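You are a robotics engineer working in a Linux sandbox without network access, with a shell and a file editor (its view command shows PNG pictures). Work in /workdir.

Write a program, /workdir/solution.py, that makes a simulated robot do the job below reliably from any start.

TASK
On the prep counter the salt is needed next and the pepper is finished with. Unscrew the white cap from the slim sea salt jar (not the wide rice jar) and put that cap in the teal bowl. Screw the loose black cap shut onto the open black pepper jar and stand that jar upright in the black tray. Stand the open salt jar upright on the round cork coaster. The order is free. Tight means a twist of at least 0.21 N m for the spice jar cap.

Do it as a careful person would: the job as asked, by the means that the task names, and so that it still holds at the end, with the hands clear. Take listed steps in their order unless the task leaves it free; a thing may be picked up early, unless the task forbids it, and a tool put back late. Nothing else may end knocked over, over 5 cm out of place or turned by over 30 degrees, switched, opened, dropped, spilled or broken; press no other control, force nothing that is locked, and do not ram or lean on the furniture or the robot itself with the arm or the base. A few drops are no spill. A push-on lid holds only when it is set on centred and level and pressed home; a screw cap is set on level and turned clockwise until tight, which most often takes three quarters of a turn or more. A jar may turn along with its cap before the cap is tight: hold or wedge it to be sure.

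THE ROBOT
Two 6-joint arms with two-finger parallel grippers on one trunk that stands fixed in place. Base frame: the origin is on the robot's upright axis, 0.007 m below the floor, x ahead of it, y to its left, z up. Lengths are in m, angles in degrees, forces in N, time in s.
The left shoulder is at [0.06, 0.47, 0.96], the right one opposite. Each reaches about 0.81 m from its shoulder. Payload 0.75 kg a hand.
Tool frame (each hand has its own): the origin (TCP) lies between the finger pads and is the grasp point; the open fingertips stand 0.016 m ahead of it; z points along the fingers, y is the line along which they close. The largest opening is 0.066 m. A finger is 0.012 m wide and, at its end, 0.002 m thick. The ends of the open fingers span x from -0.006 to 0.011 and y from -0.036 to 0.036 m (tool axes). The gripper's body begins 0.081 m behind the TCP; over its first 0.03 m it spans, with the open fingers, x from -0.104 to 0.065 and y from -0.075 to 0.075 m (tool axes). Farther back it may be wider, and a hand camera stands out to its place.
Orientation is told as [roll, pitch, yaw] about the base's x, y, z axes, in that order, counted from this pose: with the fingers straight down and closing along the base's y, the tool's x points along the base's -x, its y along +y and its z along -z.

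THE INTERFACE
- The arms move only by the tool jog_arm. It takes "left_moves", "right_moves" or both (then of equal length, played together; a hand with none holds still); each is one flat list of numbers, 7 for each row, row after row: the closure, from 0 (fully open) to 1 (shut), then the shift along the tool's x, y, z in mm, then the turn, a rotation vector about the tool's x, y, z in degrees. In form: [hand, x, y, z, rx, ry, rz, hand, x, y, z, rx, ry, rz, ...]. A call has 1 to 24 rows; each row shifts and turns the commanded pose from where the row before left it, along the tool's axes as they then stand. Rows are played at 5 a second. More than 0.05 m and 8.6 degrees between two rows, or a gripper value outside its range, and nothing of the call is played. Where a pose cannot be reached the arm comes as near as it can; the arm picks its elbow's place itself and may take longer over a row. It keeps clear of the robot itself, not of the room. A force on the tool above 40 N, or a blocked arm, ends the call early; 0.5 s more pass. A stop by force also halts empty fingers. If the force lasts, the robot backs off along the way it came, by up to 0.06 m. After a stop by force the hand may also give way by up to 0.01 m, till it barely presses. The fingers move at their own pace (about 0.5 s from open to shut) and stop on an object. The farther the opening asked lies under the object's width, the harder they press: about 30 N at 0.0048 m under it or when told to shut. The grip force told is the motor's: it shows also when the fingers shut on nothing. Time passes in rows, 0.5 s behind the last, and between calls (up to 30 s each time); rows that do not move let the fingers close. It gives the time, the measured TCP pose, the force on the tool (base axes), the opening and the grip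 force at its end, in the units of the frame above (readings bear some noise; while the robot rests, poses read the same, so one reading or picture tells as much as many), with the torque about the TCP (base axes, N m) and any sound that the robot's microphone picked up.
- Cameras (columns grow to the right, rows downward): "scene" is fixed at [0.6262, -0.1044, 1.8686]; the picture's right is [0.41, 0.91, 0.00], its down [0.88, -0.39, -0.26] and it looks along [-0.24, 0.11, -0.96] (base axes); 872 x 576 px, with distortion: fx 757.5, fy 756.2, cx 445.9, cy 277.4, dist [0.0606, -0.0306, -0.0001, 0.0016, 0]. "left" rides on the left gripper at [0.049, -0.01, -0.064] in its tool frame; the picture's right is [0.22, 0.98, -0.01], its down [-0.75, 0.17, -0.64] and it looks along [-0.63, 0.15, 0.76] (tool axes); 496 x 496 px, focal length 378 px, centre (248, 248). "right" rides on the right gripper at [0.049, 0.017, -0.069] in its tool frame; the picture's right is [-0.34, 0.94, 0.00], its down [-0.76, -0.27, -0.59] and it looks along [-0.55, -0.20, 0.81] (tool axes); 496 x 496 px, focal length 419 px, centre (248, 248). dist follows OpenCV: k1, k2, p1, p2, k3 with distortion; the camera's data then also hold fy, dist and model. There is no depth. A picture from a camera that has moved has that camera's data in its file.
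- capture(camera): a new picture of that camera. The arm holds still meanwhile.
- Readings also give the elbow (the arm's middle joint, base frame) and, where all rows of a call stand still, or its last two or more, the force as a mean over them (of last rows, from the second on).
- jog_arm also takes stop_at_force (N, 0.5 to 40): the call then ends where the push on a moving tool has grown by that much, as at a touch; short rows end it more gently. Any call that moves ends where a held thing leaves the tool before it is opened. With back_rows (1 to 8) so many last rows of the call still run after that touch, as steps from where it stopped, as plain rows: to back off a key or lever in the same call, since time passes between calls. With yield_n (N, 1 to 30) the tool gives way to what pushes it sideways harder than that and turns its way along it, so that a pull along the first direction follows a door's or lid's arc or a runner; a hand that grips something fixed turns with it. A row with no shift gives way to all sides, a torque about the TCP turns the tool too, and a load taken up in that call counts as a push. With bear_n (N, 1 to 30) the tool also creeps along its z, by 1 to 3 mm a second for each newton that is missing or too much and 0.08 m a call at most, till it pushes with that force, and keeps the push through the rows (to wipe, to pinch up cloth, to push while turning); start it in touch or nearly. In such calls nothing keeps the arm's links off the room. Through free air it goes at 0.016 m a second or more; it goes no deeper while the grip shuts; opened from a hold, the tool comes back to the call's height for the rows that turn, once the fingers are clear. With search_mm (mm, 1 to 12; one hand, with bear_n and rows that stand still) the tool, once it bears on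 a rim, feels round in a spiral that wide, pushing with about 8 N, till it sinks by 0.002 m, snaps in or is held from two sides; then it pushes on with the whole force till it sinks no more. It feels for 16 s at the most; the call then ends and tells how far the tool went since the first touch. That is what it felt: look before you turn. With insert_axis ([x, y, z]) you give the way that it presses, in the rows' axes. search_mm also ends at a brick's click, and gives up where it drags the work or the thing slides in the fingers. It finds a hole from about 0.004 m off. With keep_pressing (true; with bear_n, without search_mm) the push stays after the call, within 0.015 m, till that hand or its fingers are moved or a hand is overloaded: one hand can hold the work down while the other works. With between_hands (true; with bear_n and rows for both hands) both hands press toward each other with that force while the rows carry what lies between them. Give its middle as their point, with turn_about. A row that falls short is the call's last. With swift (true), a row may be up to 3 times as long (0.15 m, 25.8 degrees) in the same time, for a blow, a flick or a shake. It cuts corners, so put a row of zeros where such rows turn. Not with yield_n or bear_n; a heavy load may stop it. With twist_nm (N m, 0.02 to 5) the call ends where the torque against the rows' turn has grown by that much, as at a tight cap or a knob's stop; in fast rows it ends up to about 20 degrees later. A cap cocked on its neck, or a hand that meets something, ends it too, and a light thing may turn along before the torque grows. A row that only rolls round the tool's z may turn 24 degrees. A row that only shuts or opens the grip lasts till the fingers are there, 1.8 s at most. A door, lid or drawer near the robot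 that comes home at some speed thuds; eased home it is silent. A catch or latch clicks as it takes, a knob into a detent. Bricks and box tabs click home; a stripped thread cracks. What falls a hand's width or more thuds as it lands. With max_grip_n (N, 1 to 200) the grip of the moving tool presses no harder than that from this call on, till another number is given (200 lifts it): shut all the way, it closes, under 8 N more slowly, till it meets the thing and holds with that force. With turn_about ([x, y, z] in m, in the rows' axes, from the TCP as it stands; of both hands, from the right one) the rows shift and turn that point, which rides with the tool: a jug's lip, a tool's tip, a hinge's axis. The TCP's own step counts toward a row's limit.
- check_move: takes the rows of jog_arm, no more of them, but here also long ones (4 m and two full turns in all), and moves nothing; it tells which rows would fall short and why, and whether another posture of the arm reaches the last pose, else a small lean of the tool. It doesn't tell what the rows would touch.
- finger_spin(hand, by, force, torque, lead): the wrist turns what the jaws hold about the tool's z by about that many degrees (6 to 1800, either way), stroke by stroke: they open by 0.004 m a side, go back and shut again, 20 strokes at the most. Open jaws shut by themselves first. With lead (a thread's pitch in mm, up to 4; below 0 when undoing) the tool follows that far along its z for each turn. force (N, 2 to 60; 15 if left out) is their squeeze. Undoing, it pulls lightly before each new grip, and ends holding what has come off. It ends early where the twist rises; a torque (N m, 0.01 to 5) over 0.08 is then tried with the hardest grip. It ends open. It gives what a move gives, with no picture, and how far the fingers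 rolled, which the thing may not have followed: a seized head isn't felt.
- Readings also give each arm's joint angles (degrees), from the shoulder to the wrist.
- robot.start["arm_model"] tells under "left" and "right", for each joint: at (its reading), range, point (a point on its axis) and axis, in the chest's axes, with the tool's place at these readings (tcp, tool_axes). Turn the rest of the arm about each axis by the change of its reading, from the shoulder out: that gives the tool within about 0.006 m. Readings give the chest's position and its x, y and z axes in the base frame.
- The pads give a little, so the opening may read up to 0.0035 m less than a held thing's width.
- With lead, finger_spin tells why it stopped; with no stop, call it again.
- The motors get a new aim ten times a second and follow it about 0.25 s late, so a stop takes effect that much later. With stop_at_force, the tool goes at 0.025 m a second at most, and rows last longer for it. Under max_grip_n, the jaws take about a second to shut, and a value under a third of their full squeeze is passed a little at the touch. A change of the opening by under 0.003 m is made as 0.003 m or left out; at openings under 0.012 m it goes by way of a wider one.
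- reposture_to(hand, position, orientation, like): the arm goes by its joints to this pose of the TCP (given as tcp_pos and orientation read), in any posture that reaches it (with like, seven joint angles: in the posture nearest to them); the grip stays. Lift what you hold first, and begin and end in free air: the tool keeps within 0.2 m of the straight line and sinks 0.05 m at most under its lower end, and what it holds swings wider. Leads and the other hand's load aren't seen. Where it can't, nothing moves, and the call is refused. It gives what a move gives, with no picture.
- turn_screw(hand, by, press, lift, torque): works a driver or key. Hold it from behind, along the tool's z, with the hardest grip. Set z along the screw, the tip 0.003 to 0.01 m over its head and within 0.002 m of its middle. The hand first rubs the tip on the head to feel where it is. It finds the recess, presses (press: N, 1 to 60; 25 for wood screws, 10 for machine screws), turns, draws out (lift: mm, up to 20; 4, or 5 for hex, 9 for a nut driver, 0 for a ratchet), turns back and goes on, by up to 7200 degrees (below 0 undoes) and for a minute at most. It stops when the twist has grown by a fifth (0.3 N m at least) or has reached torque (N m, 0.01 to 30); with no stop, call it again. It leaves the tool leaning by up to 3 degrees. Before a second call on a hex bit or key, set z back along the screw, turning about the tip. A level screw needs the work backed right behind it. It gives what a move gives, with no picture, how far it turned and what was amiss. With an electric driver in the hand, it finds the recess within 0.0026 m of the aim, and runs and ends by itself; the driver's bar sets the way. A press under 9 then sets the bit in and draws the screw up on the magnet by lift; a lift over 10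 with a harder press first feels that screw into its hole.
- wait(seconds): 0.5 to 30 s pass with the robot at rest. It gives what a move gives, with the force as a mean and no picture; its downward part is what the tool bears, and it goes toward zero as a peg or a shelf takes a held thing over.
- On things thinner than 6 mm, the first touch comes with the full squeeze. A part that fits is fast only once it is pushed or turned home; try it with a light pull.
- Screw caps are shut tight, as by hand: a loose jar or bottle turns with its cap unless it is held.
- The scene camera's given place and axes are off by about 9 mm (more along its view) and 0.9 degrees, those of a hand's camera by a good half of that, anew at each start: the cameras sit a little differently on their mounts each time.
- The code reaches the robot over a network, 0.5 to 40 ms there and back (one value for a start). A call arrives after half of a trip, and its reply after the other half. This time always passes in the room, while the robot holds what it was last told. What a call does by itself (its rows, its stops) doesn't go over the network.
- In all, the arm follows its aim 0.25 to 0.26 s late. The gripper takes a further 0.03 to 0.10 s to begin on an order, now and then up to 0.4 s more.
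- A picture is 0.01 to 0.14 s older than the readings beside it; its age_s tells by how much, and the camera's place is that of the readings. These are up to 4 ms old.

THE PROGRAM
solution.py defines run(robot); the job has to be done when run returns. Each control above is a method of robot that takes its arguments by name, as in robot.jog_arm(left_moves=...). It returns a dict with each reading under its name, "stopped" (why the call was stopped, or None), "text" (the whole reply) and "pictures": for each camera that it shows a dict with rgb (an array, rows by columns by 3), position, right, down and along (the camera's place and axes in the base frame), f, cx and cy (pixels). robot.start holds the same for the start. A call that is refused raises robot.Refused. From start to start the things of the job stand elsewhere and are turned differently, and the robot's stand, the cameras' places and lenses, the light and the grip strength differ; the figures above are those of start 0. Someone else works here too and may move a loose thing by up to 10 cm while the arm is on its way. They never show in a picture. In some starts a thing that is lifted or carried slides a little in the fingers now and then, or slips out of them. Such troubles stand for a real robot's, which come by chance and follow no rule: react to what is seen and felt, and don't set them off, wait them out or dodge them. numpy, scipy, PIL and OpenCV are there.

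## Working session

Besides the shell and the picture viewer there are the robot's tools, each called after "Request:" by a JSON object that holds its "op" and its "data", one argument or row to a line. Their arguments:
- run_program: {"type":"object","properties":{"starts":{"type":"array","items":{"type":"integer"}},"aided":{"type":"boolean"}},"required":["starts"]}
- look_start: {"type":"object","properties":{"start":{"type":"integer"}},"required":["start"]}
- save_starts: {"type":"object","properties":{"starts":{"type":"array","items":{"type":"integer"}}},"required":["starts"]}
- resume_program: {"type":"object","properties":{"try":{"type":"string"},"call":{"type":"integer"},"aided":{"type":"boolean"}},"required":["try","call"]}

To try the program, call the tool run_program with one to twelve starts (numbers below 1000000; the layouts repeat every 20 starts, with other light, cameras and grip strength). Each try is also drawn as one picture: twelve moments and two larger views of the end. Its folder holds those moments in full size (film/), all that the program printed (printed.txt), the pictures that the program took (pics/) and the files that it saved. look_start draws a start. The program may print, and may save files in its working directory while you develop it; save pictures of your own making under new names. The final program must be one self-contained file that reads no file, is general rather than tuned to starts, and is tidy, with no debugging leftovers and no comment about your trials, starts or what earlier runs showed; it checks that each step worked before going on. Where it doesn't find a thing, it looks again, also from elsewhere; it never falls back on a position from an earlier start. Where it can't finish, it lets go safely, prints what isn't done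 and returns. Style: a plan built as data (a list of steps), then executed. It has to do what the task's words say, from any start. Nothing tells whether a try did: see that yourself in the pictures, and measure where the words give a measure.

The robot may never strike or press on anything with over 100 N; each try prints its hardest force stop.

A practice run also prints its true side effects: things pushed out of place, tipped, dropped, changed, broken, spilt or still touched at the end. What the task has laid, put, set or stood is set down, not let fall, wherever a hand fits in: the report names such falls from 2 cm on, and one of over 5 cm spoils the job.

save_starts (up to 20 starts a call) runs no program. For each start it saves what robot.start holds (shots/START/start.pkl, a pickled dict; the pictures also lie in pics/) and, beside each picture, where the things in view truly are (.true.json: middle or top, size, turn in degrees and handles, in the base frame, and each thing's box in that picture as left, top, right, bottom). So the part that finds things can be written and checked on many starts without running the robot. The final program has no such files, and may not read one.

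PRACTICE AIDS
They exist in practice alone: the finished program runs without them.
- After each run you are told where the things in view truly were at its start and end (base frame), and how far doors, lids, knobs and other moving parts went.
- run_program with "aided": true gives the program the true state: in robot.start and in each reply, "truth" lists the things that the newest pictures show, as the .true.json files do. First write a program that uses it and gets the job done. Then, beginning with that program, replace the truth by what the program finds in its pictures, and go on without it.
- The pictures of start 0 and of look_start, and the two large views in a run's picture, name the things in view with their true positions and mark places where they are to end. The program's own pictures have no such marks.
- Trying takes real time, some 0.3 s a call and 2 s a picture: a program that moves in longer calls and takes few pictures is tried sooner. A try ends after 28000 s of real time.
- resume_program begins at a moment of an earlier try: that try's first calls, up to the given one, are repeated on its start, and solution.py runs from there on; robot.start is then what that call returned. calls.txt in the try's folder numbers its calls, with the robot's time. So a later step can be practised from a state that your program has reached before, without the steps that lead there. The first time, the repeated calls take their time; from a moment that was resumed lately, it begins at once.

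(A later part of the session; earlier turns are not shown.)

```bash
cd /workdir && cat dev/p6_job.py
```

```text
# ---------------------------------------------------------------- the job

class Job:
    """The actions that the plan is made of, and their checks."""
    TRAVEL_HEIGHT = 0.185
    STROKE = 40.0           # how far a hand turns a cap to each side of mid stroke
    LEAD = 0.0007           # how far the thread carries a cap in a stroke
    PRESS = 10.0            # N on a cap, which help to keep its jar from turning
    TIGHT = 0.42            # N m as read; the wrist reads high, and 0.21 must be certain
    FIRM = 0.32             # enough where the jar begins to turn along

    def __init__(self, robot):
        readings = dict(robot.start)
        self.arms = [Arm(robot, name, readings) for name in ("right", "left")]
        self.room = Room(robot, self.arms)
        self.things = self.room.things
        self.planner = Planner(self.room)
        self.hold = None        # the option by which a hand is holding a jar steady
        self.tight = False

    # ------------------------------------------------ moving about

    def partner(self, arm):
        return self.arms[arm is self.arms[0]]

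    def obstacles(self, kind):
        return self.room.others(kind) + (holding_hand(self.hold, self.room.counter) if self.hold else [])

    def overhead(self, arm, pose):
        return arm.above(pose, self.room.counter + self.TRAVEL_HEIGHT - pose.position[2])

    def travel(self, arm, pose):
        if arm.goal.position[2] < self.room.counter + self.TRAVEL_HEIGHT - 0.005:
            arm.rise(self.overhead(arm, arm.goal))
        arm.swing(pose)

    def hover(self, arm, kind, pose, opening):
        """Bring an open hand over a thing, and see that the thing is still there."""
        self.travel(arm, self.overhead(arm, pose))
        arm.set_opening(opening)
        self.room.watch(kind)

    def inspect(self, arm, kind, pose, height):
        """Measure a thing closely from above a grip on it, from two sides. Returns that grip, corrected."""
        about = replace(pose, roll=np.clip(pose.roll - np.copysign(180, pose.roll), -162, 162))
        self.hover(arm, kind, about, FULL_OPENING)
        arm.reach_down(about, height)
        views = [self.room.hand_view(arm)]
        arm.roll_to(pose.roll)
        views.append(self.room.hand_view(arm))
        thing = self.things[kind]
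        foot = measure(views, kind, thing.foot)
        if foot is None:
            raise Setback(f"a close look does not show the {kind.name}")
        self.things[kind] = replace(thing, foot=at_height(foot, thing.foot[2]))
        return pose.shifted(at_height(foot - thing.foot, 0))

    # ------------------------------------------------ picking up and setting down

    def close_on(self, arm, kind):
        if abs(arm.set_opening(0) + 0.0015 - 2 * kind.radius) > 0.003:
            arm.set_opening(FULL_OPENING)
            raise Setback(f"the fingers did not meet the {kind.name}")

    def pick_up(self, kind, option):
        arm, pose = option.arm, option.pose
        if pose.dip == 90:
            pose = self.inspect(arm, kind, pose, 0.056)
            arm.set_opening(CAP_OPENING)
        else:
            self.hover(arm, kind, pose, FULL_OPENING)
        arm.reach_down(pose)
        self.close_on(arm, kind)
        arm.take(self.things[kind])
        arm.last_look = None
        self.check_grip(arm)

    def check_grip(self, arm):
        """See that a carried jar hangs in the fingers as at the last look. If it is lower, allow for that."""
        if arm.load.kind in CAPS:
            return
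        look = self.room.hand_view(arm), arm.carried()
        arm.last_look = arm.last_look or look
        sunk = slide(arm.last_look, look)
        trace("slide", round(sunk * 1000, 1))
        if sunk > 0.005:
            arm.load = replace(arm.load, foot=arm.load.foot - sunk * UP @ arm.frame()[1])
            arm.last_look = look[0], arm.carried()
            raise Setback(f"the {arm.load.kind.name} has slid in the fingers")

    def carry(self, arm, target, *kinds):
        """Take a load to above a target, watching it, the counter and these things on the way."""
        for first, last in self.planner.route(arm, target, self.obstacles(arm.load.kind)):
            if arm.is_below(first):
                arm.rise(first)
                self.check_grip(arm)
            arm.glide(last)
            self.room.watch(*kinds)
            self.check_grip(arm)

    def set_down(self, arm, pose, *kinds):
        self.carry(arm, pose, *kinds)
        arm.descend(pose, 0.004, feel=0.04)
        self.release(arm, CAP_OPENING if arm.load.kind in CAPS else FULL_OPENING)

    def release(self, arm, opening):
        self.things[arm.load.kind], arm.load = arm.carried(), None
        arm.set_opening(opening)

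    def relay(self, kind, foot, *kinds):
        """Bring a thing to another foot, unless it stands there."""
        if length(foot - self.things[kind].foot) > 0.01:
            option = self.planner.transfer(self.things[kind], foot).required(f"bring the {kind.name} across")
            self.pick_up(kind, option)
            self.set_down(option.arm, option.arm.placing(foot), *kinds)
            self.clear_hands(kind)

    def clear_hands(self, *kinds):
        """Set down what is carried, park both arms, and look at the counter until these things are found."""
        for arm in sorted(self.arms, key=lambda each: bool(self.hold and each is self.hold.arm)):
            if arm.bears():
                self.room.survey()
                others = self.obstacles(arm.load.kind)
                way = self.planner.straight_down(arm, others) or self.planner.aside(arm, others)
                self.set_down(arm, way.required(f"set the {arm.load.kind.name} down").pose)
            if arm.opening == 0:
                arm.set_opening(FULL_OPENING)
            if arm.goal is not arm.home:
                self.travel(arm, arm.home)
        self.hold = None
        self.room.take_stock()
        self.room.find(*kinds)

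    def hands_are_clear(self):
        return all(arm.goal is arm.home and not arm.load for arm in self.arms)

    def recover(self):
        """Start afresh after a setback.

        While no thing is missing, a cap stays in the hand, and so does a jar that cannot be set down where it is.
        """
        going_on = any(arm.load.kind in CAPS or not self.planner.straight_down(arm, self.obstacles(arm.load.kind))
                       for arm in self.arms if arm.bears())
        if not going_on or not all(self.room.knows(kind) for kind in self.things):
            self.clear_hands()

    # ------------------------------------------------ holding a jar and turning its cap

    def work_spot(self, kind, others):
        """Where both hands can best work on a jar, and how it is held there."""
        spot = self.planner.best_spot(self.things[kind], others, lambda jar: self.planner.teamwork(jar, others).cost)
        return spot, self.planner.teamwork(spot, others)

    def steady(self, spot, hold):
        """Hold a jar at a spot. Returns the other arm and its turning pose."""
        self.relay(spot.kind, spot.foot)
        jar, holder, turner = self.things[spot.kind], hold.arm, self.partner(hold.arm)
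        pose = hold.pose.shifted(jar.foot - spot.foot)
        self.hover(holder, jar.kind, pose, FULL_OPENING)
        holder.reach_down(pose)
        self.close_on(holder, jar.kind)
        self.hold = replace(hold, pose=pose)
        return turner, turning_pose(turner, jar, holder, pose)

    def reach_for_cap(self, kind):
        """Hold a shut jar and bring the other hand's fingers round its cap."""
        self.clear_hands(kind)
        turner, turning = self.steady(*self.work_spot(kind, self.room.others(kind)))
        turning = self.inspect(turner, kind, turning, 0.036)
        turner.set_opening(CAP_OPENING)
        turner.reach_down(turning)

    def strokes(self, kind, cap, way):
        """Grip a held jar's cap anew for stroke after stroke; yields the arm and the roll to turn to."""
        turner = self.partner(self.hold.arm)
        middle = turning_pose(turner, self.things[kind], self.hold.arm, self.hold.pose)
        first = Pose(at_height(turner.goal.position, middle.position[2]), 90, middle.roll - way * self.STROKE)
        for count in range(14):
            start = first.raised(-way * self.LEAD * min(count, 5))
            turner.set_opening(CAP_OPENING)
            turner.roll_to(start.roll)
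            if turner.is_below(start):
                turner.rise(turner.above(start, 0.01))
                turner.reach_down(start)
            self.close_on(turner, cap)
            yield turner, middle.roll + way * self.STROKE
        raise Setback(f"the {cap.name} turns on and on")

    def twist(self, turner, end, limit):
        """Press on a cap and turn it in short steps, up to a twist or until its jar gives way.

        Returns the twists that were felt, less the wrist's own friction.
        """
        way, start, twists = np.sign(end - turner.goal.roll), turner.frame()[0], [0.0]
        turner.press(self.PRESS)
        while (way * (end - turner.goal.roll) > 1 and twists[-1] < limit and not turner.stopped
               and length((turner.frame()[0] - start)[:2]) < 0.006):
            step = min(abs(end - turner.goal.roll), 4 if twists[-1] > 0.2 else 10)
            turner.roll_to(turner.goal.roll + way * step, pace=5)
            twists.append(way * turner.read("torque")[2] - WRIST_FRICTION)
        turner.roll_to(turner.goal.roll - way * WRIST_GIVE * max(twists[-1], 0))
        turner.press(-self.PRESS)
        return twists

    def lifts_off(self, turner):
        """Pull gently at a gripped cap. Tells whether it came away without its jar."""
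        seat, holder = turner.pose(), self.hold.arm
        rest = holder.frame()[0][2]
        for height in np.arange(0.003, 0.022, 0.003):
            turner.glide(turner.above(seat, height))
            if holder.frame()[0][2] > rest + 0.003 or turner.frame()[0][2] < seat.position[2] + height - 0.011:
                turner.descend(seat, 0.0, feel=0.003)
                return False
        return True

    def seat(self, turner, pose):
        """Lower a cap over a jar's neck, trying a little to each side where it meets the rim."""
        for miss in [np.zeros(3), *circle(0.0013, count=6), *circle(0.0026, count=10)]:
            turner.rise(turner.above(turner.goal, pose.position[2] + 0.055 - turner.goal.position[2]))
            turner.descend(pose.shifted(miss), 0.016, feel=0.022)
            if turner.frame()[0][2] < pose.position[2] + 0.007:
                return
        raise Setback("the cap does not go over the neck")

    # ------------------------------------------------ the plan's actions and checks

    def calibrate(self):
        for arm in self.arms:
            arm.swing(arm.home)
        self.room.calibrate()

    def is_calibrated(self):
        return self.room.edge is not None

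    def unscrew(self, jar, cap, open_jar):
        self.reach_for_cap(jar)
        for count, (turner, end) in enumerate(self.strokes(jar, cap, -1)):
            if count == 0 and self.twist(turner, end, 1.2)[-1] > 0.2:
                raise Setback(f"the {jar.name} turns along with its cap")
            turner.roll_to(end, pace=10)
            if count >= 5 and count % 2:
                loose = Thing(cap, at_height(turner.frame()[0], self.things[jar].foot[2] + jar.height - 0.013))
                turner.take(loose)
                if self.lifts_off(turner):
                    self.room.change(jar, open_jar)
                    self.things[cap] = turner.carried()
                    return
                turner.load = None

    def set_cap_on(self, jar, cap, shut_jar):
        self.clear_hands(jar, cap)
        others = self.room.others(jar, cap)
        spot, hold = self.work_spot(jar, others)
        around = others + [spot] + holding_hand(hold, self.room.counter)

        def fetching(lying):
            return (2 * self.planner.upright_pick(self.partner(hold.arm), lying, around).cost
                    + length(lying.foot - spot.foot))

        self.relay(cap, self.planner.best_spot(self.things[cap], around + [self.things[jar]], fetching).foot)
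        turner, turning = self.steady(spot, hold)
        turning = self.inspect(turner, jar, replace(turning, roll=turning.roll - self.STROKE), 0.027)
        option = self.planner.upright_pick(turner, self.things[cap], self.obstacles(cap))
        self.pick_up(cap, option.required(f"pick up the {cap.name}"))
        turning = turning.shifted(-turner.axes_at(turning)[:, 0] * turner.load.foot[0])
        self.carry(turner, turning)
        self.seat(turner, turning)
        turner.load = None
        del self.things[cap]
        self.room.change(jar, shut_jar)

    def has_become(self, jar, cap, changed_jar):
        return changed_jar in self.things

    def tighten(self, jar, cap):
        if not self.hold or jar not in self.things:
            self.reach_for_cap(jar)
        for turner, end in self.strokes(jar, cap, 1):
            twists = self.twist(turner, end, self.TIGHT)
            gave_way = end - turner.goal.roll > 4 or min(twists[-6:]) > self.FIRM
            if max(twists) > (self.FIRM if gave_way else self.TIGHT):
                self.tight = True
                return

    def is_tight(self, jar, cap):
        return self.tight

    def put(self, kind, place):
        """Bring a thing into or onto a place, by way of the counter where no hand reaches both."""
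        option = cheapest(self.planner.delivery(arm, place) for arm in self.arms
                          if arm.load and arm.load.kind is kind and self.room.knows(place))
        if not option:
            self.clear_hands(kind, place)
            if self.is_in(kind, place):
                return
            self.relay(kind, self.planner.stopover(self.things[kind], place).foot)
            pick = self.planner.pick_for(self.things[kind], place).required(f"reach the {place.name}")
            self.pick_up(kind, pick)
            option = self.planner.delivery(pick.arm, place).required(f"reach the {place.name}")
        if place is BOWL:
            self.carry(option.arm, option.pose, place)
            option.arm.descend(option.pose, 0.01, feel=0.01)
            self.release(option.arm, BOWL_OPENING)
            option.arm.heave(self.room.counter + self.TRAVEL_HEIGHT + 0.015)
        else:
            self.set_down(option.arm, option.pose, place)
        self.clear_hands()

    def is_in(self, kind, place):
        return (self.room.knows(kind) and self.room.knows(place) and not any(arm.load for arm in self.arms)
                and self.things[place].beside(self.things[kind].foot) < -kind.radius)


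# ---------------------------------------------------------------- the plan

@dataclass(frozen=True)
class Step:
    words: str
    action: object
    check: object
    things: tuple = ()

    def is_done(self, job):
        return self.check(job, *self.things)

    def carry_out(self, job, attempts=6):
        for attempt in range(attempts):
            if self.is_done(job):
                return
            try:
                job.room.wary = attempt == 0
                if attempt:
                    job.recover()
                self.action(job, *self.things)
            except (Setback, Impossible) as trouble:
                print(f"Could not {self.words}: {trouble}.")
                if isinstance(trouble, Impossible):
                    return


PLAN = [
    Step("calibrate the cameras and arms", Job.calibrate, Job.is_calibrated),
    Step("unscrew the white cap from the salt jar", Job.unscrew, Job.has_become, (SALT, WHITE_CAP, OPEN_SALT)),
    Step("put the white cap in the bowl", Job.put, Job.is_in, (WHITE_CAP, BOWL)),
    Step("stand the open salt jar on the coaster", Job.put, Job.is_in, (OPEN_SALT, COASTER)),
    Step("set the black cap on the pepper jar", Job.set_cap_on, Job.has_become, (PEPPER, BLACK_CAP, SHUT_PEPPER)),
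    Step("screw the black cap tight", Job.tighten, Job.is_tight, (SHUT_PEPPER, BLACK_CAP)),
    Step("stand the pepper jar in the tray", Job.put, Job.is_in, (SHUT_PEPPER, TRAY)),
    Step("clear the hands", Job.clear_hands, Job.hands_are_clear),
]


def run(robot):
    job = Job(robot)
    for step in PLAN + PLAN:        # the second round takes up whatever is left or has come undone
        step.carry_out(job)
    undone = [step.words for step in PLAN if not step.is_done(job)]
    print("Not done: " + "; ".join(undone) + "." if undone else "The job is done.")
```

```bash
cd /workdir && cat dev/p1_core.py dev/p2_arm.py
```

```text
"""Open the salt jar, shut the pepper jar and put everything in its place.

One hand holds a jar from the side while the other turns its cap from above.
Lengths are in metres and angles in degrees.
"""
from contextlib import suppress
from dataclasses import astuple, dataclass, replace
from functools import lru_cache

import cv2
import numpy as np
from scipy import ndimage
from scipy.optimize import least_squares
from scipy.spatial.transform import Rotation

UP = np.array([0.0, 0.0, 1.0])
ELBOW = np.array([0.0596, 0.0, 0.3])        # seen from the shoulder, upper arm upright
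FOREARM = 0.3
WRIST_TO_TCP = 0.1995
FULL_OPENING = 0.066
CAP_OPENING = 0.054
COMPLIANCE = 13.0                           # degrees that a joint gives for each N on a lever of 1 m a degree
JOINT_PLAY = np.array([0.12, 0.95, 0.28, 0.1, 0.22, 0.1])   # friction's share of a joint's lag
WRIST_FRICTION = 0.08                       # N m that a turning wrist reads with nothing against it
WRIST_GIVE = 4.0                            # degrees by which it trails for each N m
EASY_STRETCH = 0.53                         # of the wrist; beyond it friction reads as a large force
FULL_STRETCH = 0.597
JOINT_RANGE = np.array([[-100, -60, 24, -150, -90, -168], [100, 66, 155, 150, 123, 168]])
LEAST_DIP = 24.0                            # of a hand that reaches down for a thing
HOLDING_DIP = 12.0                          # of a hand that holds a jar under the other hand
NIMBLE_JOINTS = [0, 4]                      # waist and wrist, which follow small changes best
COUNTER_GUESS = 0.9                         # where the search for the counter's height begins

# The three outline edges of a finger near its tip: tool axes, y counted from the pad.
FINGER_EDGES = np.array([[[15.9, 17.9, -20.7], [8.8, 2.5, 14.8]],
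                         [[7.3, -0.1, 16.5], [-2.0, -0.2, 16.2]],
                         [[-1.9, 0.0, 14.8], [-14.5, 3.4, -20.7]]]) / 1000


class Setback(Exception):
    """A step did not work out, but may on another try."""


class Impossible(Exception):
    """A step cannot be done."""


# ---------------------------------------------------------------- geometry

def turn(vector):
    return Rotation.from_rotvec(vector, degrees=True).as_matrix()


def turn_vector(matrix):
    return Rotation.from_matrix(matrix).as_rotvec(degrees=True)


def cos_sin(angle):
    return np.cos(np.radians(angle)), np.sin(np.radians(angle))


def about_y(angle):
    c, s = cos_sin(angle)
    return np.array([[c, 0, s], [0, 1, 0], [-s, 0, c]])


def about_z(angle):
    c, s = cos_sin(angle)
    return np.array([[c, -s, 0], [s, c, 0], [0, 0, 1]])


def length(vector):
    return np.linalg.norm(vector, axis=-1)


def at_height(xy, z):
    xy = np.asarray(xy, float)[..., :2]
    return np.concatenate([xy, np.broadcast_to(z, xy.shape[:-1])[..., None]], -1)


def circle(radius, z=0.0, count=48):
    return at_height(radius * np.stack(cos_sin(np.arange(count) * 360 / count), -1), z)


def ramp(value, zero, one):
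    return np.clip((value - zero) / (one - zero), 0, 1)


def grid(*axes):
    return np.stack(np.meshgrid(*axes, indexing="ij"), -1)


def lattice(*axes):
    return grid(*axes).reshape(-1, len(axes))


# ---------------------------------------------------------------- pictures

def sample(image, pixels):
    return ndimage.map_coordinates(image, [pixels[..., 1], pixels[..., 0]], order=1, mode="nearest")


class View:
    """A picture with the place and the lens of its camera."""

    def __init__(self, picture):
        self.rgb = np.ascontiguousarray(picture["rgb"], np.uint8)
        self.grey = self.rgb.astype(np.float32).mean(2)
        self.position = np.array(picture["position"], float)
        axes = np.c_[picture["right"], picture["down"], picture["along"]]
        self.axes = Rotation.from_matrix(axes).as_matrix()
        self.lens = np.array([[picture["f"], 0, picture["cx"]],
                              [0, picture.get("fy", picture["f"]), picture["cy"]], [0, 0, 1.0]])
        self.distortion = np.array(picture.get("dist", np.zeros(5)), float)
        self.clear = np.ones(self.grey.shape, np.float32)    # 0 where the robot hides the room

    def pixels(self, local):
        """Pixels of points given in the camera's own axes."""
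        depth = np.maximum(local[..., 2], 1e-3)
        x, y = local[..., 0] / depth, local[..., 1] / depth
        if self.distortion.any():
            k1, k2, p1, p2, k3 = self.distortion
            r2 = np.minimum(x * x + y * y, 1.0)
            gain = 1 + r2 * (k1 + r2 * (k2 + r2 * k3))
            x, y = (x * gain + 2 * p1 * x * y + p2 * (r2 + 2 * x * x),
                    y * gain + 2 * p2 * x * y + p1 * (r2 + 2 * y * y))
        return np.stack([x, y], -1) * np.diag(self.lens)[:2] + self.lens[:2, 2]

    def project(self, points):
        return self.pixels((points - self.position) @ self.axes)

    def inside(self, pixels, margin=2):
        size = np.array(self.grey.shape[::-1])
        return ((pixels >= margin) & (pixels < size - 1 - margin)).all(-1)

    def sees(self, points):
        pixels = self.project(points)
        return self.inside(pixels) & (sample(self.clear, pixels) > 0.99)

    def hide(self, corners):
        """Mark what a convex solid covers as out of sight."""
        local = (corners - self.position) @ self.axes
        if local[:, 2].max() > 0.02:
            outline = cv2.convexHull(np.clip(self.pixels(local), -20000, 20000).astype(np.int32))
            cv2.fillConvexPoly(self.clear, outline, 0)
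            cv2.polylines(self.clear, [outline], True, 0, 9)

    def unwarp(self, image, points):
        """The image as it falls on a grid of points in the room."""
        pixels = np.clip(self.project(points), -9, 9999).astype(np.float32)
        return cv2.remap(image, pixels, None, cv2.INTER_LINEAR)


def strongest_edges(image, pixels, normals, reach):
    """Where the image rises most steeply along each normal, and by how much."""
    steps = np.arange(-reach, reach + 0.01, 0.2)
    along = normals[..., None, :]
    line = pixels[..., None, :] + steps[:, None] * along
    rise = sample(image, line + along) - sample(image, line - along)
    return pixels + steps[rise.argmax(-1)][..., None] * normals, rise.max(-1)


def soften(errors):
    """Errors in standard deviations, flattened so that outliers count little."""
    return errors / (1 + (errors / 2) ** 2) ** 0.4


# ---------------------------------------------------------------- the arms

def finger_solids(opening):
    """The corners of both fingers, in tool axes."""
    finger = np.r_[lattice([-0.003, 0.01], [0.0, 0.0025], [0.016]),
                   lattice([-0.026, 0.036], [0.005, 0.03], [-0.05]),
                   lattice([-0.026, 0.044], [0.005, 0.03], [-0.075])] + [0, opening / 2, 0]
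    return [finger, finger * [1, -1, 1]]


RAIL = lattice([-0.033, 0.033], [-0.075, 0.075], [-0.103, -0.081])
BRACKET = np.r_[lattice([-0.104], [-0.023, 0.023], [-0.101]), lattice([-0.114, -0.03], [-0.023, 0.023], [-0.119, -0.14])]
HOUSING = lattice([-0.035, 0.035], [-0.035, 0.035], [-0.26, -0.103])
CUBE = lattice([-1, 1], [-1, 1], [-1, 1])


def least_turns(levers, shift):
    """The smallest turns of joints with these levers that shift the TCP by about that much."""
    return levers.T @ np.linalg.solve(levers @ levers.T + 1.5e-6 * np.eye(3), shift)


@dataclass(frozen=True)
class Pose:
    """A tool pose. The fingers point away from the shoulder, `skew` degrees to the left and `dip` downward."""
    position: np.ndarray
    dip: float = 90.0
    roll: float = 0.0
    skew: float = 0.0

    def towards(self, other, share):
        return Pose(*[own + share * (its - own) for own, its in zip(astuple(self), astuple(other))])

    def shifted(self, shift):
        return replace(self, position=self.position + shift)

    def raised(self, height):
        return self.shifted(height * UP)


class Arm:
    """One arm: its kinematics, its calibration and its moves."""

    def __init__(self, robot, name, readings):
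        self.robot, self.name, self.readings = robot, name, readings
        self.side = 1 if name == "right" else -1
        self.signs = np.array([self.side, 1, 1, self.side, 1, self.side])
        self.told_shoulder = np.add(robot.start["arm_model"][name]["point"][1], readings["chest position"])
        self.shift = np.zeros(3)            # the shoulder's true place less the one that is told
        self.offsets = np.zeros(6)          # true joint angles less those that are read
        self.mount_error = np.zeros(6)      # the camera's true shift and turn on its bracket
        self.aim = self.joints()
        self.heading = np.zeros(6)          # the way that each joint last went
        self.opening = FULL_OPENING
        self.goal = Pose(self.frame()[0], roll=self.aim[5])
        self.home = Pose(np.array([0.3, self.told_shoulder[1], 1.15]))
        self.stopped = None
        self.load = None                    # what it carries, with the foot in tool axes
        self.grip = None                    # the pose in which it took that
        self.last_look = None               # its camera's view of that, and where it then was
        view = View(robot.start["pictures"][name])
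        position, axes = self.read_frame()
        self.mount = axes.T @ (view.position - position), axes.T @ view.axes

    @property
    def shoulder(self):
        return self.told_shoulder + self.shift

    def read(self, what):
        return np.array(self.readings[f"{self.name}_{what}"], float)

    def read_frame(self):
        axes = Rotation.from_euler("xyz", self.read("orientation"), degrees=True).as_matrix()
        return self.read("tcp_pos"), axes @ about_y(180)

    def chain(self, joints):
        """Elbow, wrist and tool axes at these joint angles."""
        upper = about_z(joints[0]) @ about_y(joints[1])
        lower = upper @ about_y(joints[2])
        elbow = self.shoulder + upper @ ELBOW
        axes = lower @ about_z(joints[3]) @ about_y(joints[4]) @ about_z(joints[5])
        return elbow, elbow + FOREARM * lower[:, 2], axes

    def forward(self, joints):
        _, wrist, axes = self.chain(joints)
        return wrist + WRIST_TO_TCP * axes[:, 2], axes

    def levers(self, joints):
        """How far the TCP goes for one degree of each joint."""
        return np.array([self.forward(joints + step)[0] - self.forward(joints - step)[0]
                         for step in np.eye(6) / 2]).T

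    def joints(self):
        """The joint readings, sharpened by the finer reading of the TCP."""
        joints = self.read("joint angles")[[0, 1, 3, 4, 5, 6]] * self.signs
        miss = self.read("tcp_pos") + self.shift - self.forward(joints)[0]
        return joints + least_turns(self.levers(joints), miss)

    def frame(self):
        """The tool's true position and axes."""
        return self.forward(self.joints() + self.offsets)

    def true_mount(self, error):
        return self.mount[0] + error[:3], turn(error[3:]) @ self.mount[1]

    def camera_frame(self, told, joints):
        """The camera's true position and axes, from those that its picture tells."""
        read_position, read_axes = self.forward(joints)
        position, axes = self.forward(joints + self.offsets)
        told_axes = told[1] @ self.mount[1].T
        position = position + told[0] + self.shift - told_axes @ self.mount[0] - read_position
        axes = axes @ read_axes.T @ told_axes
        shift, tilt = self.true_mount(self.mount_error)
        return position + axes @ shift, axes @ tilt

    def misreading(self):
        """How far the TCP is from where it is read while the hand hangs straight ahead."""
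        joints = np.array([0, 0, 90, 0, 90, 0])
        return self.forward(joints + self.offsets)[0] - self.forward(joints)[0] + self.shift

    def hand_solids(self, opening):
        lens, axes = self.true_mount(self.mount_error)
        return finger_solids(opening) + [RAIL, BRACKET, HOUSING, lens - 0.018 * axes[:, 2] + 0.01 * CUBE]

    @lru_cache
    def skin(self, opening):
        """Points all over the hand, in tool axes."""
        shares = np.linspace(0, 0.5, 5)[:, None, None, None]
        points = np.concatenate([(corners + shares * (corners[:, None] - corners)).reshape(-1, 3)
                                 for corners in self.hand_solids(opening)])
        return points[np.unique(np.round(points / 0.008), axis=0, return_index=True)[1]]

    def solids(self):
        """The corners of the arm's parts as it stands: the fingers first."""
        position, axes = self.frame()
        elbow, wrist, _ = self.chain(self.joints() + self.offsets)
        thickness = 0.04 * CUBE @ about_z(self.bearing(wrist)).T
        return ([position + part @ axes.T for part in self.hand_solids(self.read("width")) + [RAIL + 0.02 * UP]]
                + [np.r_[elbow + thickness, end + thickness] for end in (wrist, self.shoulder)])

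    def bearing(self, position):
        away = np.asarray(position)[..., :2] - self.shoulder[:2]
        return np.degrees(np.arctan2(away[..., 1], away[..., 0]))

    def axes_at(self, pose):
        return about_z(self.bearing(pose.position) + pose.skew) @ about_y(90 + pose.dip) @ about_z(pose.roll)

    def wrist_at(self, pose):
        return pose.position - WRIST_TO_TCP * self.axes_at(pose)[:, 2]

    def inverse(self, pose):
        """The true joint angles for a pose. The wrist is bent upward for nearly level fingers, else downward."""
        wrist = self.wrist_at(pose)
        waist, away = self.bearing(wrist), wrist - self.shoulder
        upper, crook = length(ELBOW), np.arctan2(ELBOW[0], ELBOW[2])
        bend = np.arccos(np.clip((away @ away - upper ** 2 - FOREARM ** 2) / (2 * upper * FOREARM), -1, 1))
        lean = (np.arctan2(length(away[:2]), away[2])
                - np.arctan2(FOREARM * np.sin(bend), upper + FOREARM * np.cos(bend)))
        hand = (about_z(waist) @ about_y(np.degrees(lean + bend))).T @ self.axes_at(pose)
        way = 1 if pose.dip > (HOLDING_DIP + LEAST_DIP) / 2 else -1
        return np.r_[waist, np.degrees([lean - crook, bend + crook,
                                        np.arctan2(way * hand[1, 2], way * hand[0, 2]),
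                                        way * np.arccos(min(hand[2, 2], 1)),
                                        np.arctan2(way * hand[2, 1], -way * hand[2, 0])])]

    def stretch(self, pose):
        """How far the wrist is from the shoulder."""
        return length(self.wrist_at(pose) - [self.shoulder, self.told_shoulder]).max()

    def reaches(self, pose):
        """Whether a pose leaves elbow and wrist bent, as they must be for the readings to hold."""
        joints = self.inverse(pose) - self.offsets
        return (self.stretch(pose) < FULL_STRETCH and abs(joints[4]) > 20
                and ((JOINT_RANGE[0] < joints) & (joints < JOINT_RANGE[1])).all())

    def above(self, pose, height):
        """A pose over another, with less dip where the elbow would else have to straighten."""
        stretch, pose = max(self.stretch(pose), EASY_STRETCH) + 1e-6, pose.raised(height)
        if pose.dip <= LEAST_DIP or self.stretch(pose) <= stretch:
            return pose
        dips = np.linspace(LEAST_DIP, pose.dip, 15)
        return replace(pose, dip=np.interp(stretch, [self.stretch(replace(pose, dip=dip)) for dip in dips], dips))

    def call(self, control, **arguments):
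        try:
            reply = control(**arguments)
        except self.robot.Refused as refusal:
            reply = {"stopped": f"refused ({refusal})"}
        self.readings.update(reply)
        self.stopped = reply["stopped"]
        if self.stopped or "out of reach" in reply["text"]:
            self.aim, self.heading = self.joints(), np.zeros(6)
            return False
        return True

    def play(self, aims, **options):
        """Lead the motors through these joint angles. Tells whether they got to the end."""
        closure = float(np.clip(1 - self.opening / FULL_OPENING, 0, 1))
        for first in range(0, len(aims), 24):
            rows = []
            for aim in aims[first:first + 24]:
                (start, axes), (end, end_axes) = self.forward(self.aim), self.forward(aim)
                rows += [closure, *(1000 * axes.T @ (end - start)), *turn_vector(axes.T @ end_axes)]
                self.aim = aim
            if not self.call(self.robot.jog_arm, **{f"{self.name}_moves": [float(v) for v in rows]}, **options):
                return False
        return True

    def advance(self, changes, trim=0.0, **options):
        """Turn the joints by one change after another, taking up the friction where one reverses."""
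        aims = [self.aim]
        for change in changes:
            heading = np.where(abs(change) > 0.02, np.sign(change), self.heading)
            aims.append(aims[-1] + change + trim / len(changes) + (heading - self.heading) * JOINT_PLAY)
            self.heading = heading
        return self.play(aims[1:] + aims[-1:], **options)

    def swing(self, pose):
        """Go to a pose by the joints, through free air."""
        aim = self.inverse(pose) - self.offsets
        position, axes = self.forward(aim)
        angles = Rotation.from_matrix(axes @ about_y(180)).as_euler("xyz", degrees=True)
        heading, self.goal = np.clip(aim - self.aim, -1, 1), pose
        for _ in range(2):
            if self.call(self.robot.reposture_to, hand=self.name, position=(position - self.shift).tolist(),
                         orientation=angles.tolist(), like=np.insert(aim * self.signs, 2, 0).tolist()):
                self.aim, self.heading = aim, heading
                self.play([aim])
                return
        self.fall_short()

    def glide(self, pose, pace=0.015):
        """Go to a pose on a straight line, `pace` metres a row."""
        start, self.goal = self.goal, pose
        stray = self.stray(start.raised(np.clip(self.frame()[0][2] - start.position[2], 0, 0.005)))
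        angle = length(np.subtract(astuple(pose)[1:], astuple(start)[1:])) + length(stray)
        count = int(np.ceil(max(length(pose.position - start.position) / pace, angle / 4.5, 1)))
        path = [self.inverse(start.towards(pose, share)) for share in np.linspace(0, 1, count + 1)]
        if not self.advance(np.diff(path, axis=0), stray):
            self.fall_short()

    def stray(self, pose):
        """By how much the joints miss a pose."""
        return self.inverse(pose) - self.joints() - self.offsets

    def fall_short(self):
        self.goal = self.pose()
        raise Setback(f"the {self.name} arm fell short: {self.stopped or 'out of reach'}")

    def pose(self):
        """The goal, with the position and dip that the tool truly has."""
        position, axes = self.frame()
        ahead, _, up = axes[:, 2] @ about_z(self.bearing(position) + self.goal.skew)
        return replace(self.goal, position=position, dip=np.degrees(np.arctan2(-up, ahead)))

    def step_down(self, pose, step):
        """Sink by a step towards a pose, correcting what is amiss sideways. Returns how far the tool sank."""
        now = self.pose()
        height = now.position[2] - pose.position[2]
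        level, below = self.above(pose, height), self.above(pose, height - step)
        change = self.inverse(below) - self.inverse(level)
        if step > 0.01:
            change += 0.7 * self.stray(level)
        else:
            levers = self.levers(self.inverse(now))[:, NIMBLE_JOINTS]
            change[NIMBLE_JOINTS] += 0.75 * least_turns(levers, level.position - now.position)
        self.heading = np.clip(self.heading + change / JOINT_PLAY, -1, 1)
        if not self.play([self.aim + change] * 2):
            self.fall_short()
        trace("   descend", self.name, round(step * 1000, 1), round((self.frame()[0][2] - now.position[2] + step) * 1000, 1), ((self.frame()[0] - pose.position) * 1000).round(1), round(self.pose().dip - below.dip, 1), self.read("ft_force"))
        self.goal = self.above(pose, self.frame()[0][2] - pose.position[2])
        return now.position[2] - self.goal.position[2]

    def descend(self, pose, height, feel=0.0):
        """Come straight down to a height above a pose in ever shorter steps, and `feel` farther.

        Tells whether something held the tool back. The push on it is then eased.
        """
        friction, force, held_back, free_aim = 7.0, 0.0, 0.0, self.aim
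        for _ in range(100):
            left = self.frame()[0][2] - pose.position[2] - height
            if left < 0.0007 - feel:
                return False
            step, near = np.clip(left / 2.5, 0.0016, 0.02), left < 0.002
            sunk = self.step_down(pose, step)
            before, force = force, self.read("ft_force")[2]
            held_back += step - sunk
            if sunk > 0.3 * step or min(before, force) < 3:
                held_back, free_aim = 0.0, self.aim
            if force > friction + (4 if near else 10) or held_back > (0.009 if near else 0.015):
                self.play([free_aim] * 2)
                return True
            if not near:
                friction = np.clip(force, friction, min(friction + 1, 12))
        raise Setback(f"the {self.name} hand does not come down")

    def reach_down(self, pose, height=0.0):
        if self.descend(pose, height) and self.frame()[0][2] > pose.position[2] + 0.004:
            raise Setback(f"the {self.name} hand met something on its way down")

    def is_below(self, pose):
        return self.frame()[0][2] < pose.position[2] - 0.003

    def rise(self, pose):
        """Go up to a pose in spite of the friction, which can even read as a force that stops the arm."""
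        for _ in range(8):
            with suppress(Setback):
                self.glide(pose, pace=0.008)
                if not self.is_below(pose):
                    return
        self.fall_short()

    def heave(self, z):
        """Raise the outstretched arm as a whole, since bending its elbow would read as a hard push."""
        angle = (z - self.frame()[0][2]) / self.levers(self.aim)[2, 1]
        self.advance([np.array([0, 1, 0.1, 0, 0, 0]) * angle / 20] * 20)
        self.goal = self.pose()

    def press(self, force):
        """Bear down on what the hand grips by about that many newtons more."""
        self.play([self.aim - COMPLIANCE * force * share * self.levers(self.inverse(self.goal))[2]
                   for share in (0.25, 0.5, 0.75, 1, 1)])

    def set_opening(self, opening, force=200):
        self.opening = opening
        self.play([self.aim] * 3, max_grip_n=force)
        return float(self.read("width"))

    def take(self, thing):
        """Count a gripped thing as the load. The fingers have drawn it to their middle."""
        position, axes = self.frame()
        self.load, self.grip = replace(thing, foot=axes.T @ (thing.foot - position) * [1, 0, 1]), self.goal

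    def carried(self):
        position, axes = self.frame()
        return replace(self.load, foot=position + axes @ self.load.foot)

    def placing(self, foot):
        """The pose that stands the load on another foot."""
        pose = replace(self.grip, position=foot)
        return pose.shifted(-self.axes_at(pose) @ self.load.foot)

    def bears(self):
        """Whether a load is still between the fingers."""
        if self.load and self.set_opening(0) < self.load.kind.radius / 2:
            self.load = None
        return self.load is not None

    def roll_to(self, roll, pace=20, **options):
        """Turn the wrist alone. Tells whether it got there."""
        count = int(np.ceil(max(abs(roll - self.goal.roll) / pace, 1)))
        change = np.eye(6)[5] * (roll - self.goal.roll) / count
        self.goal = replace(self.goal, roll=roll)
        return self.advance([change] * count, **options)
```

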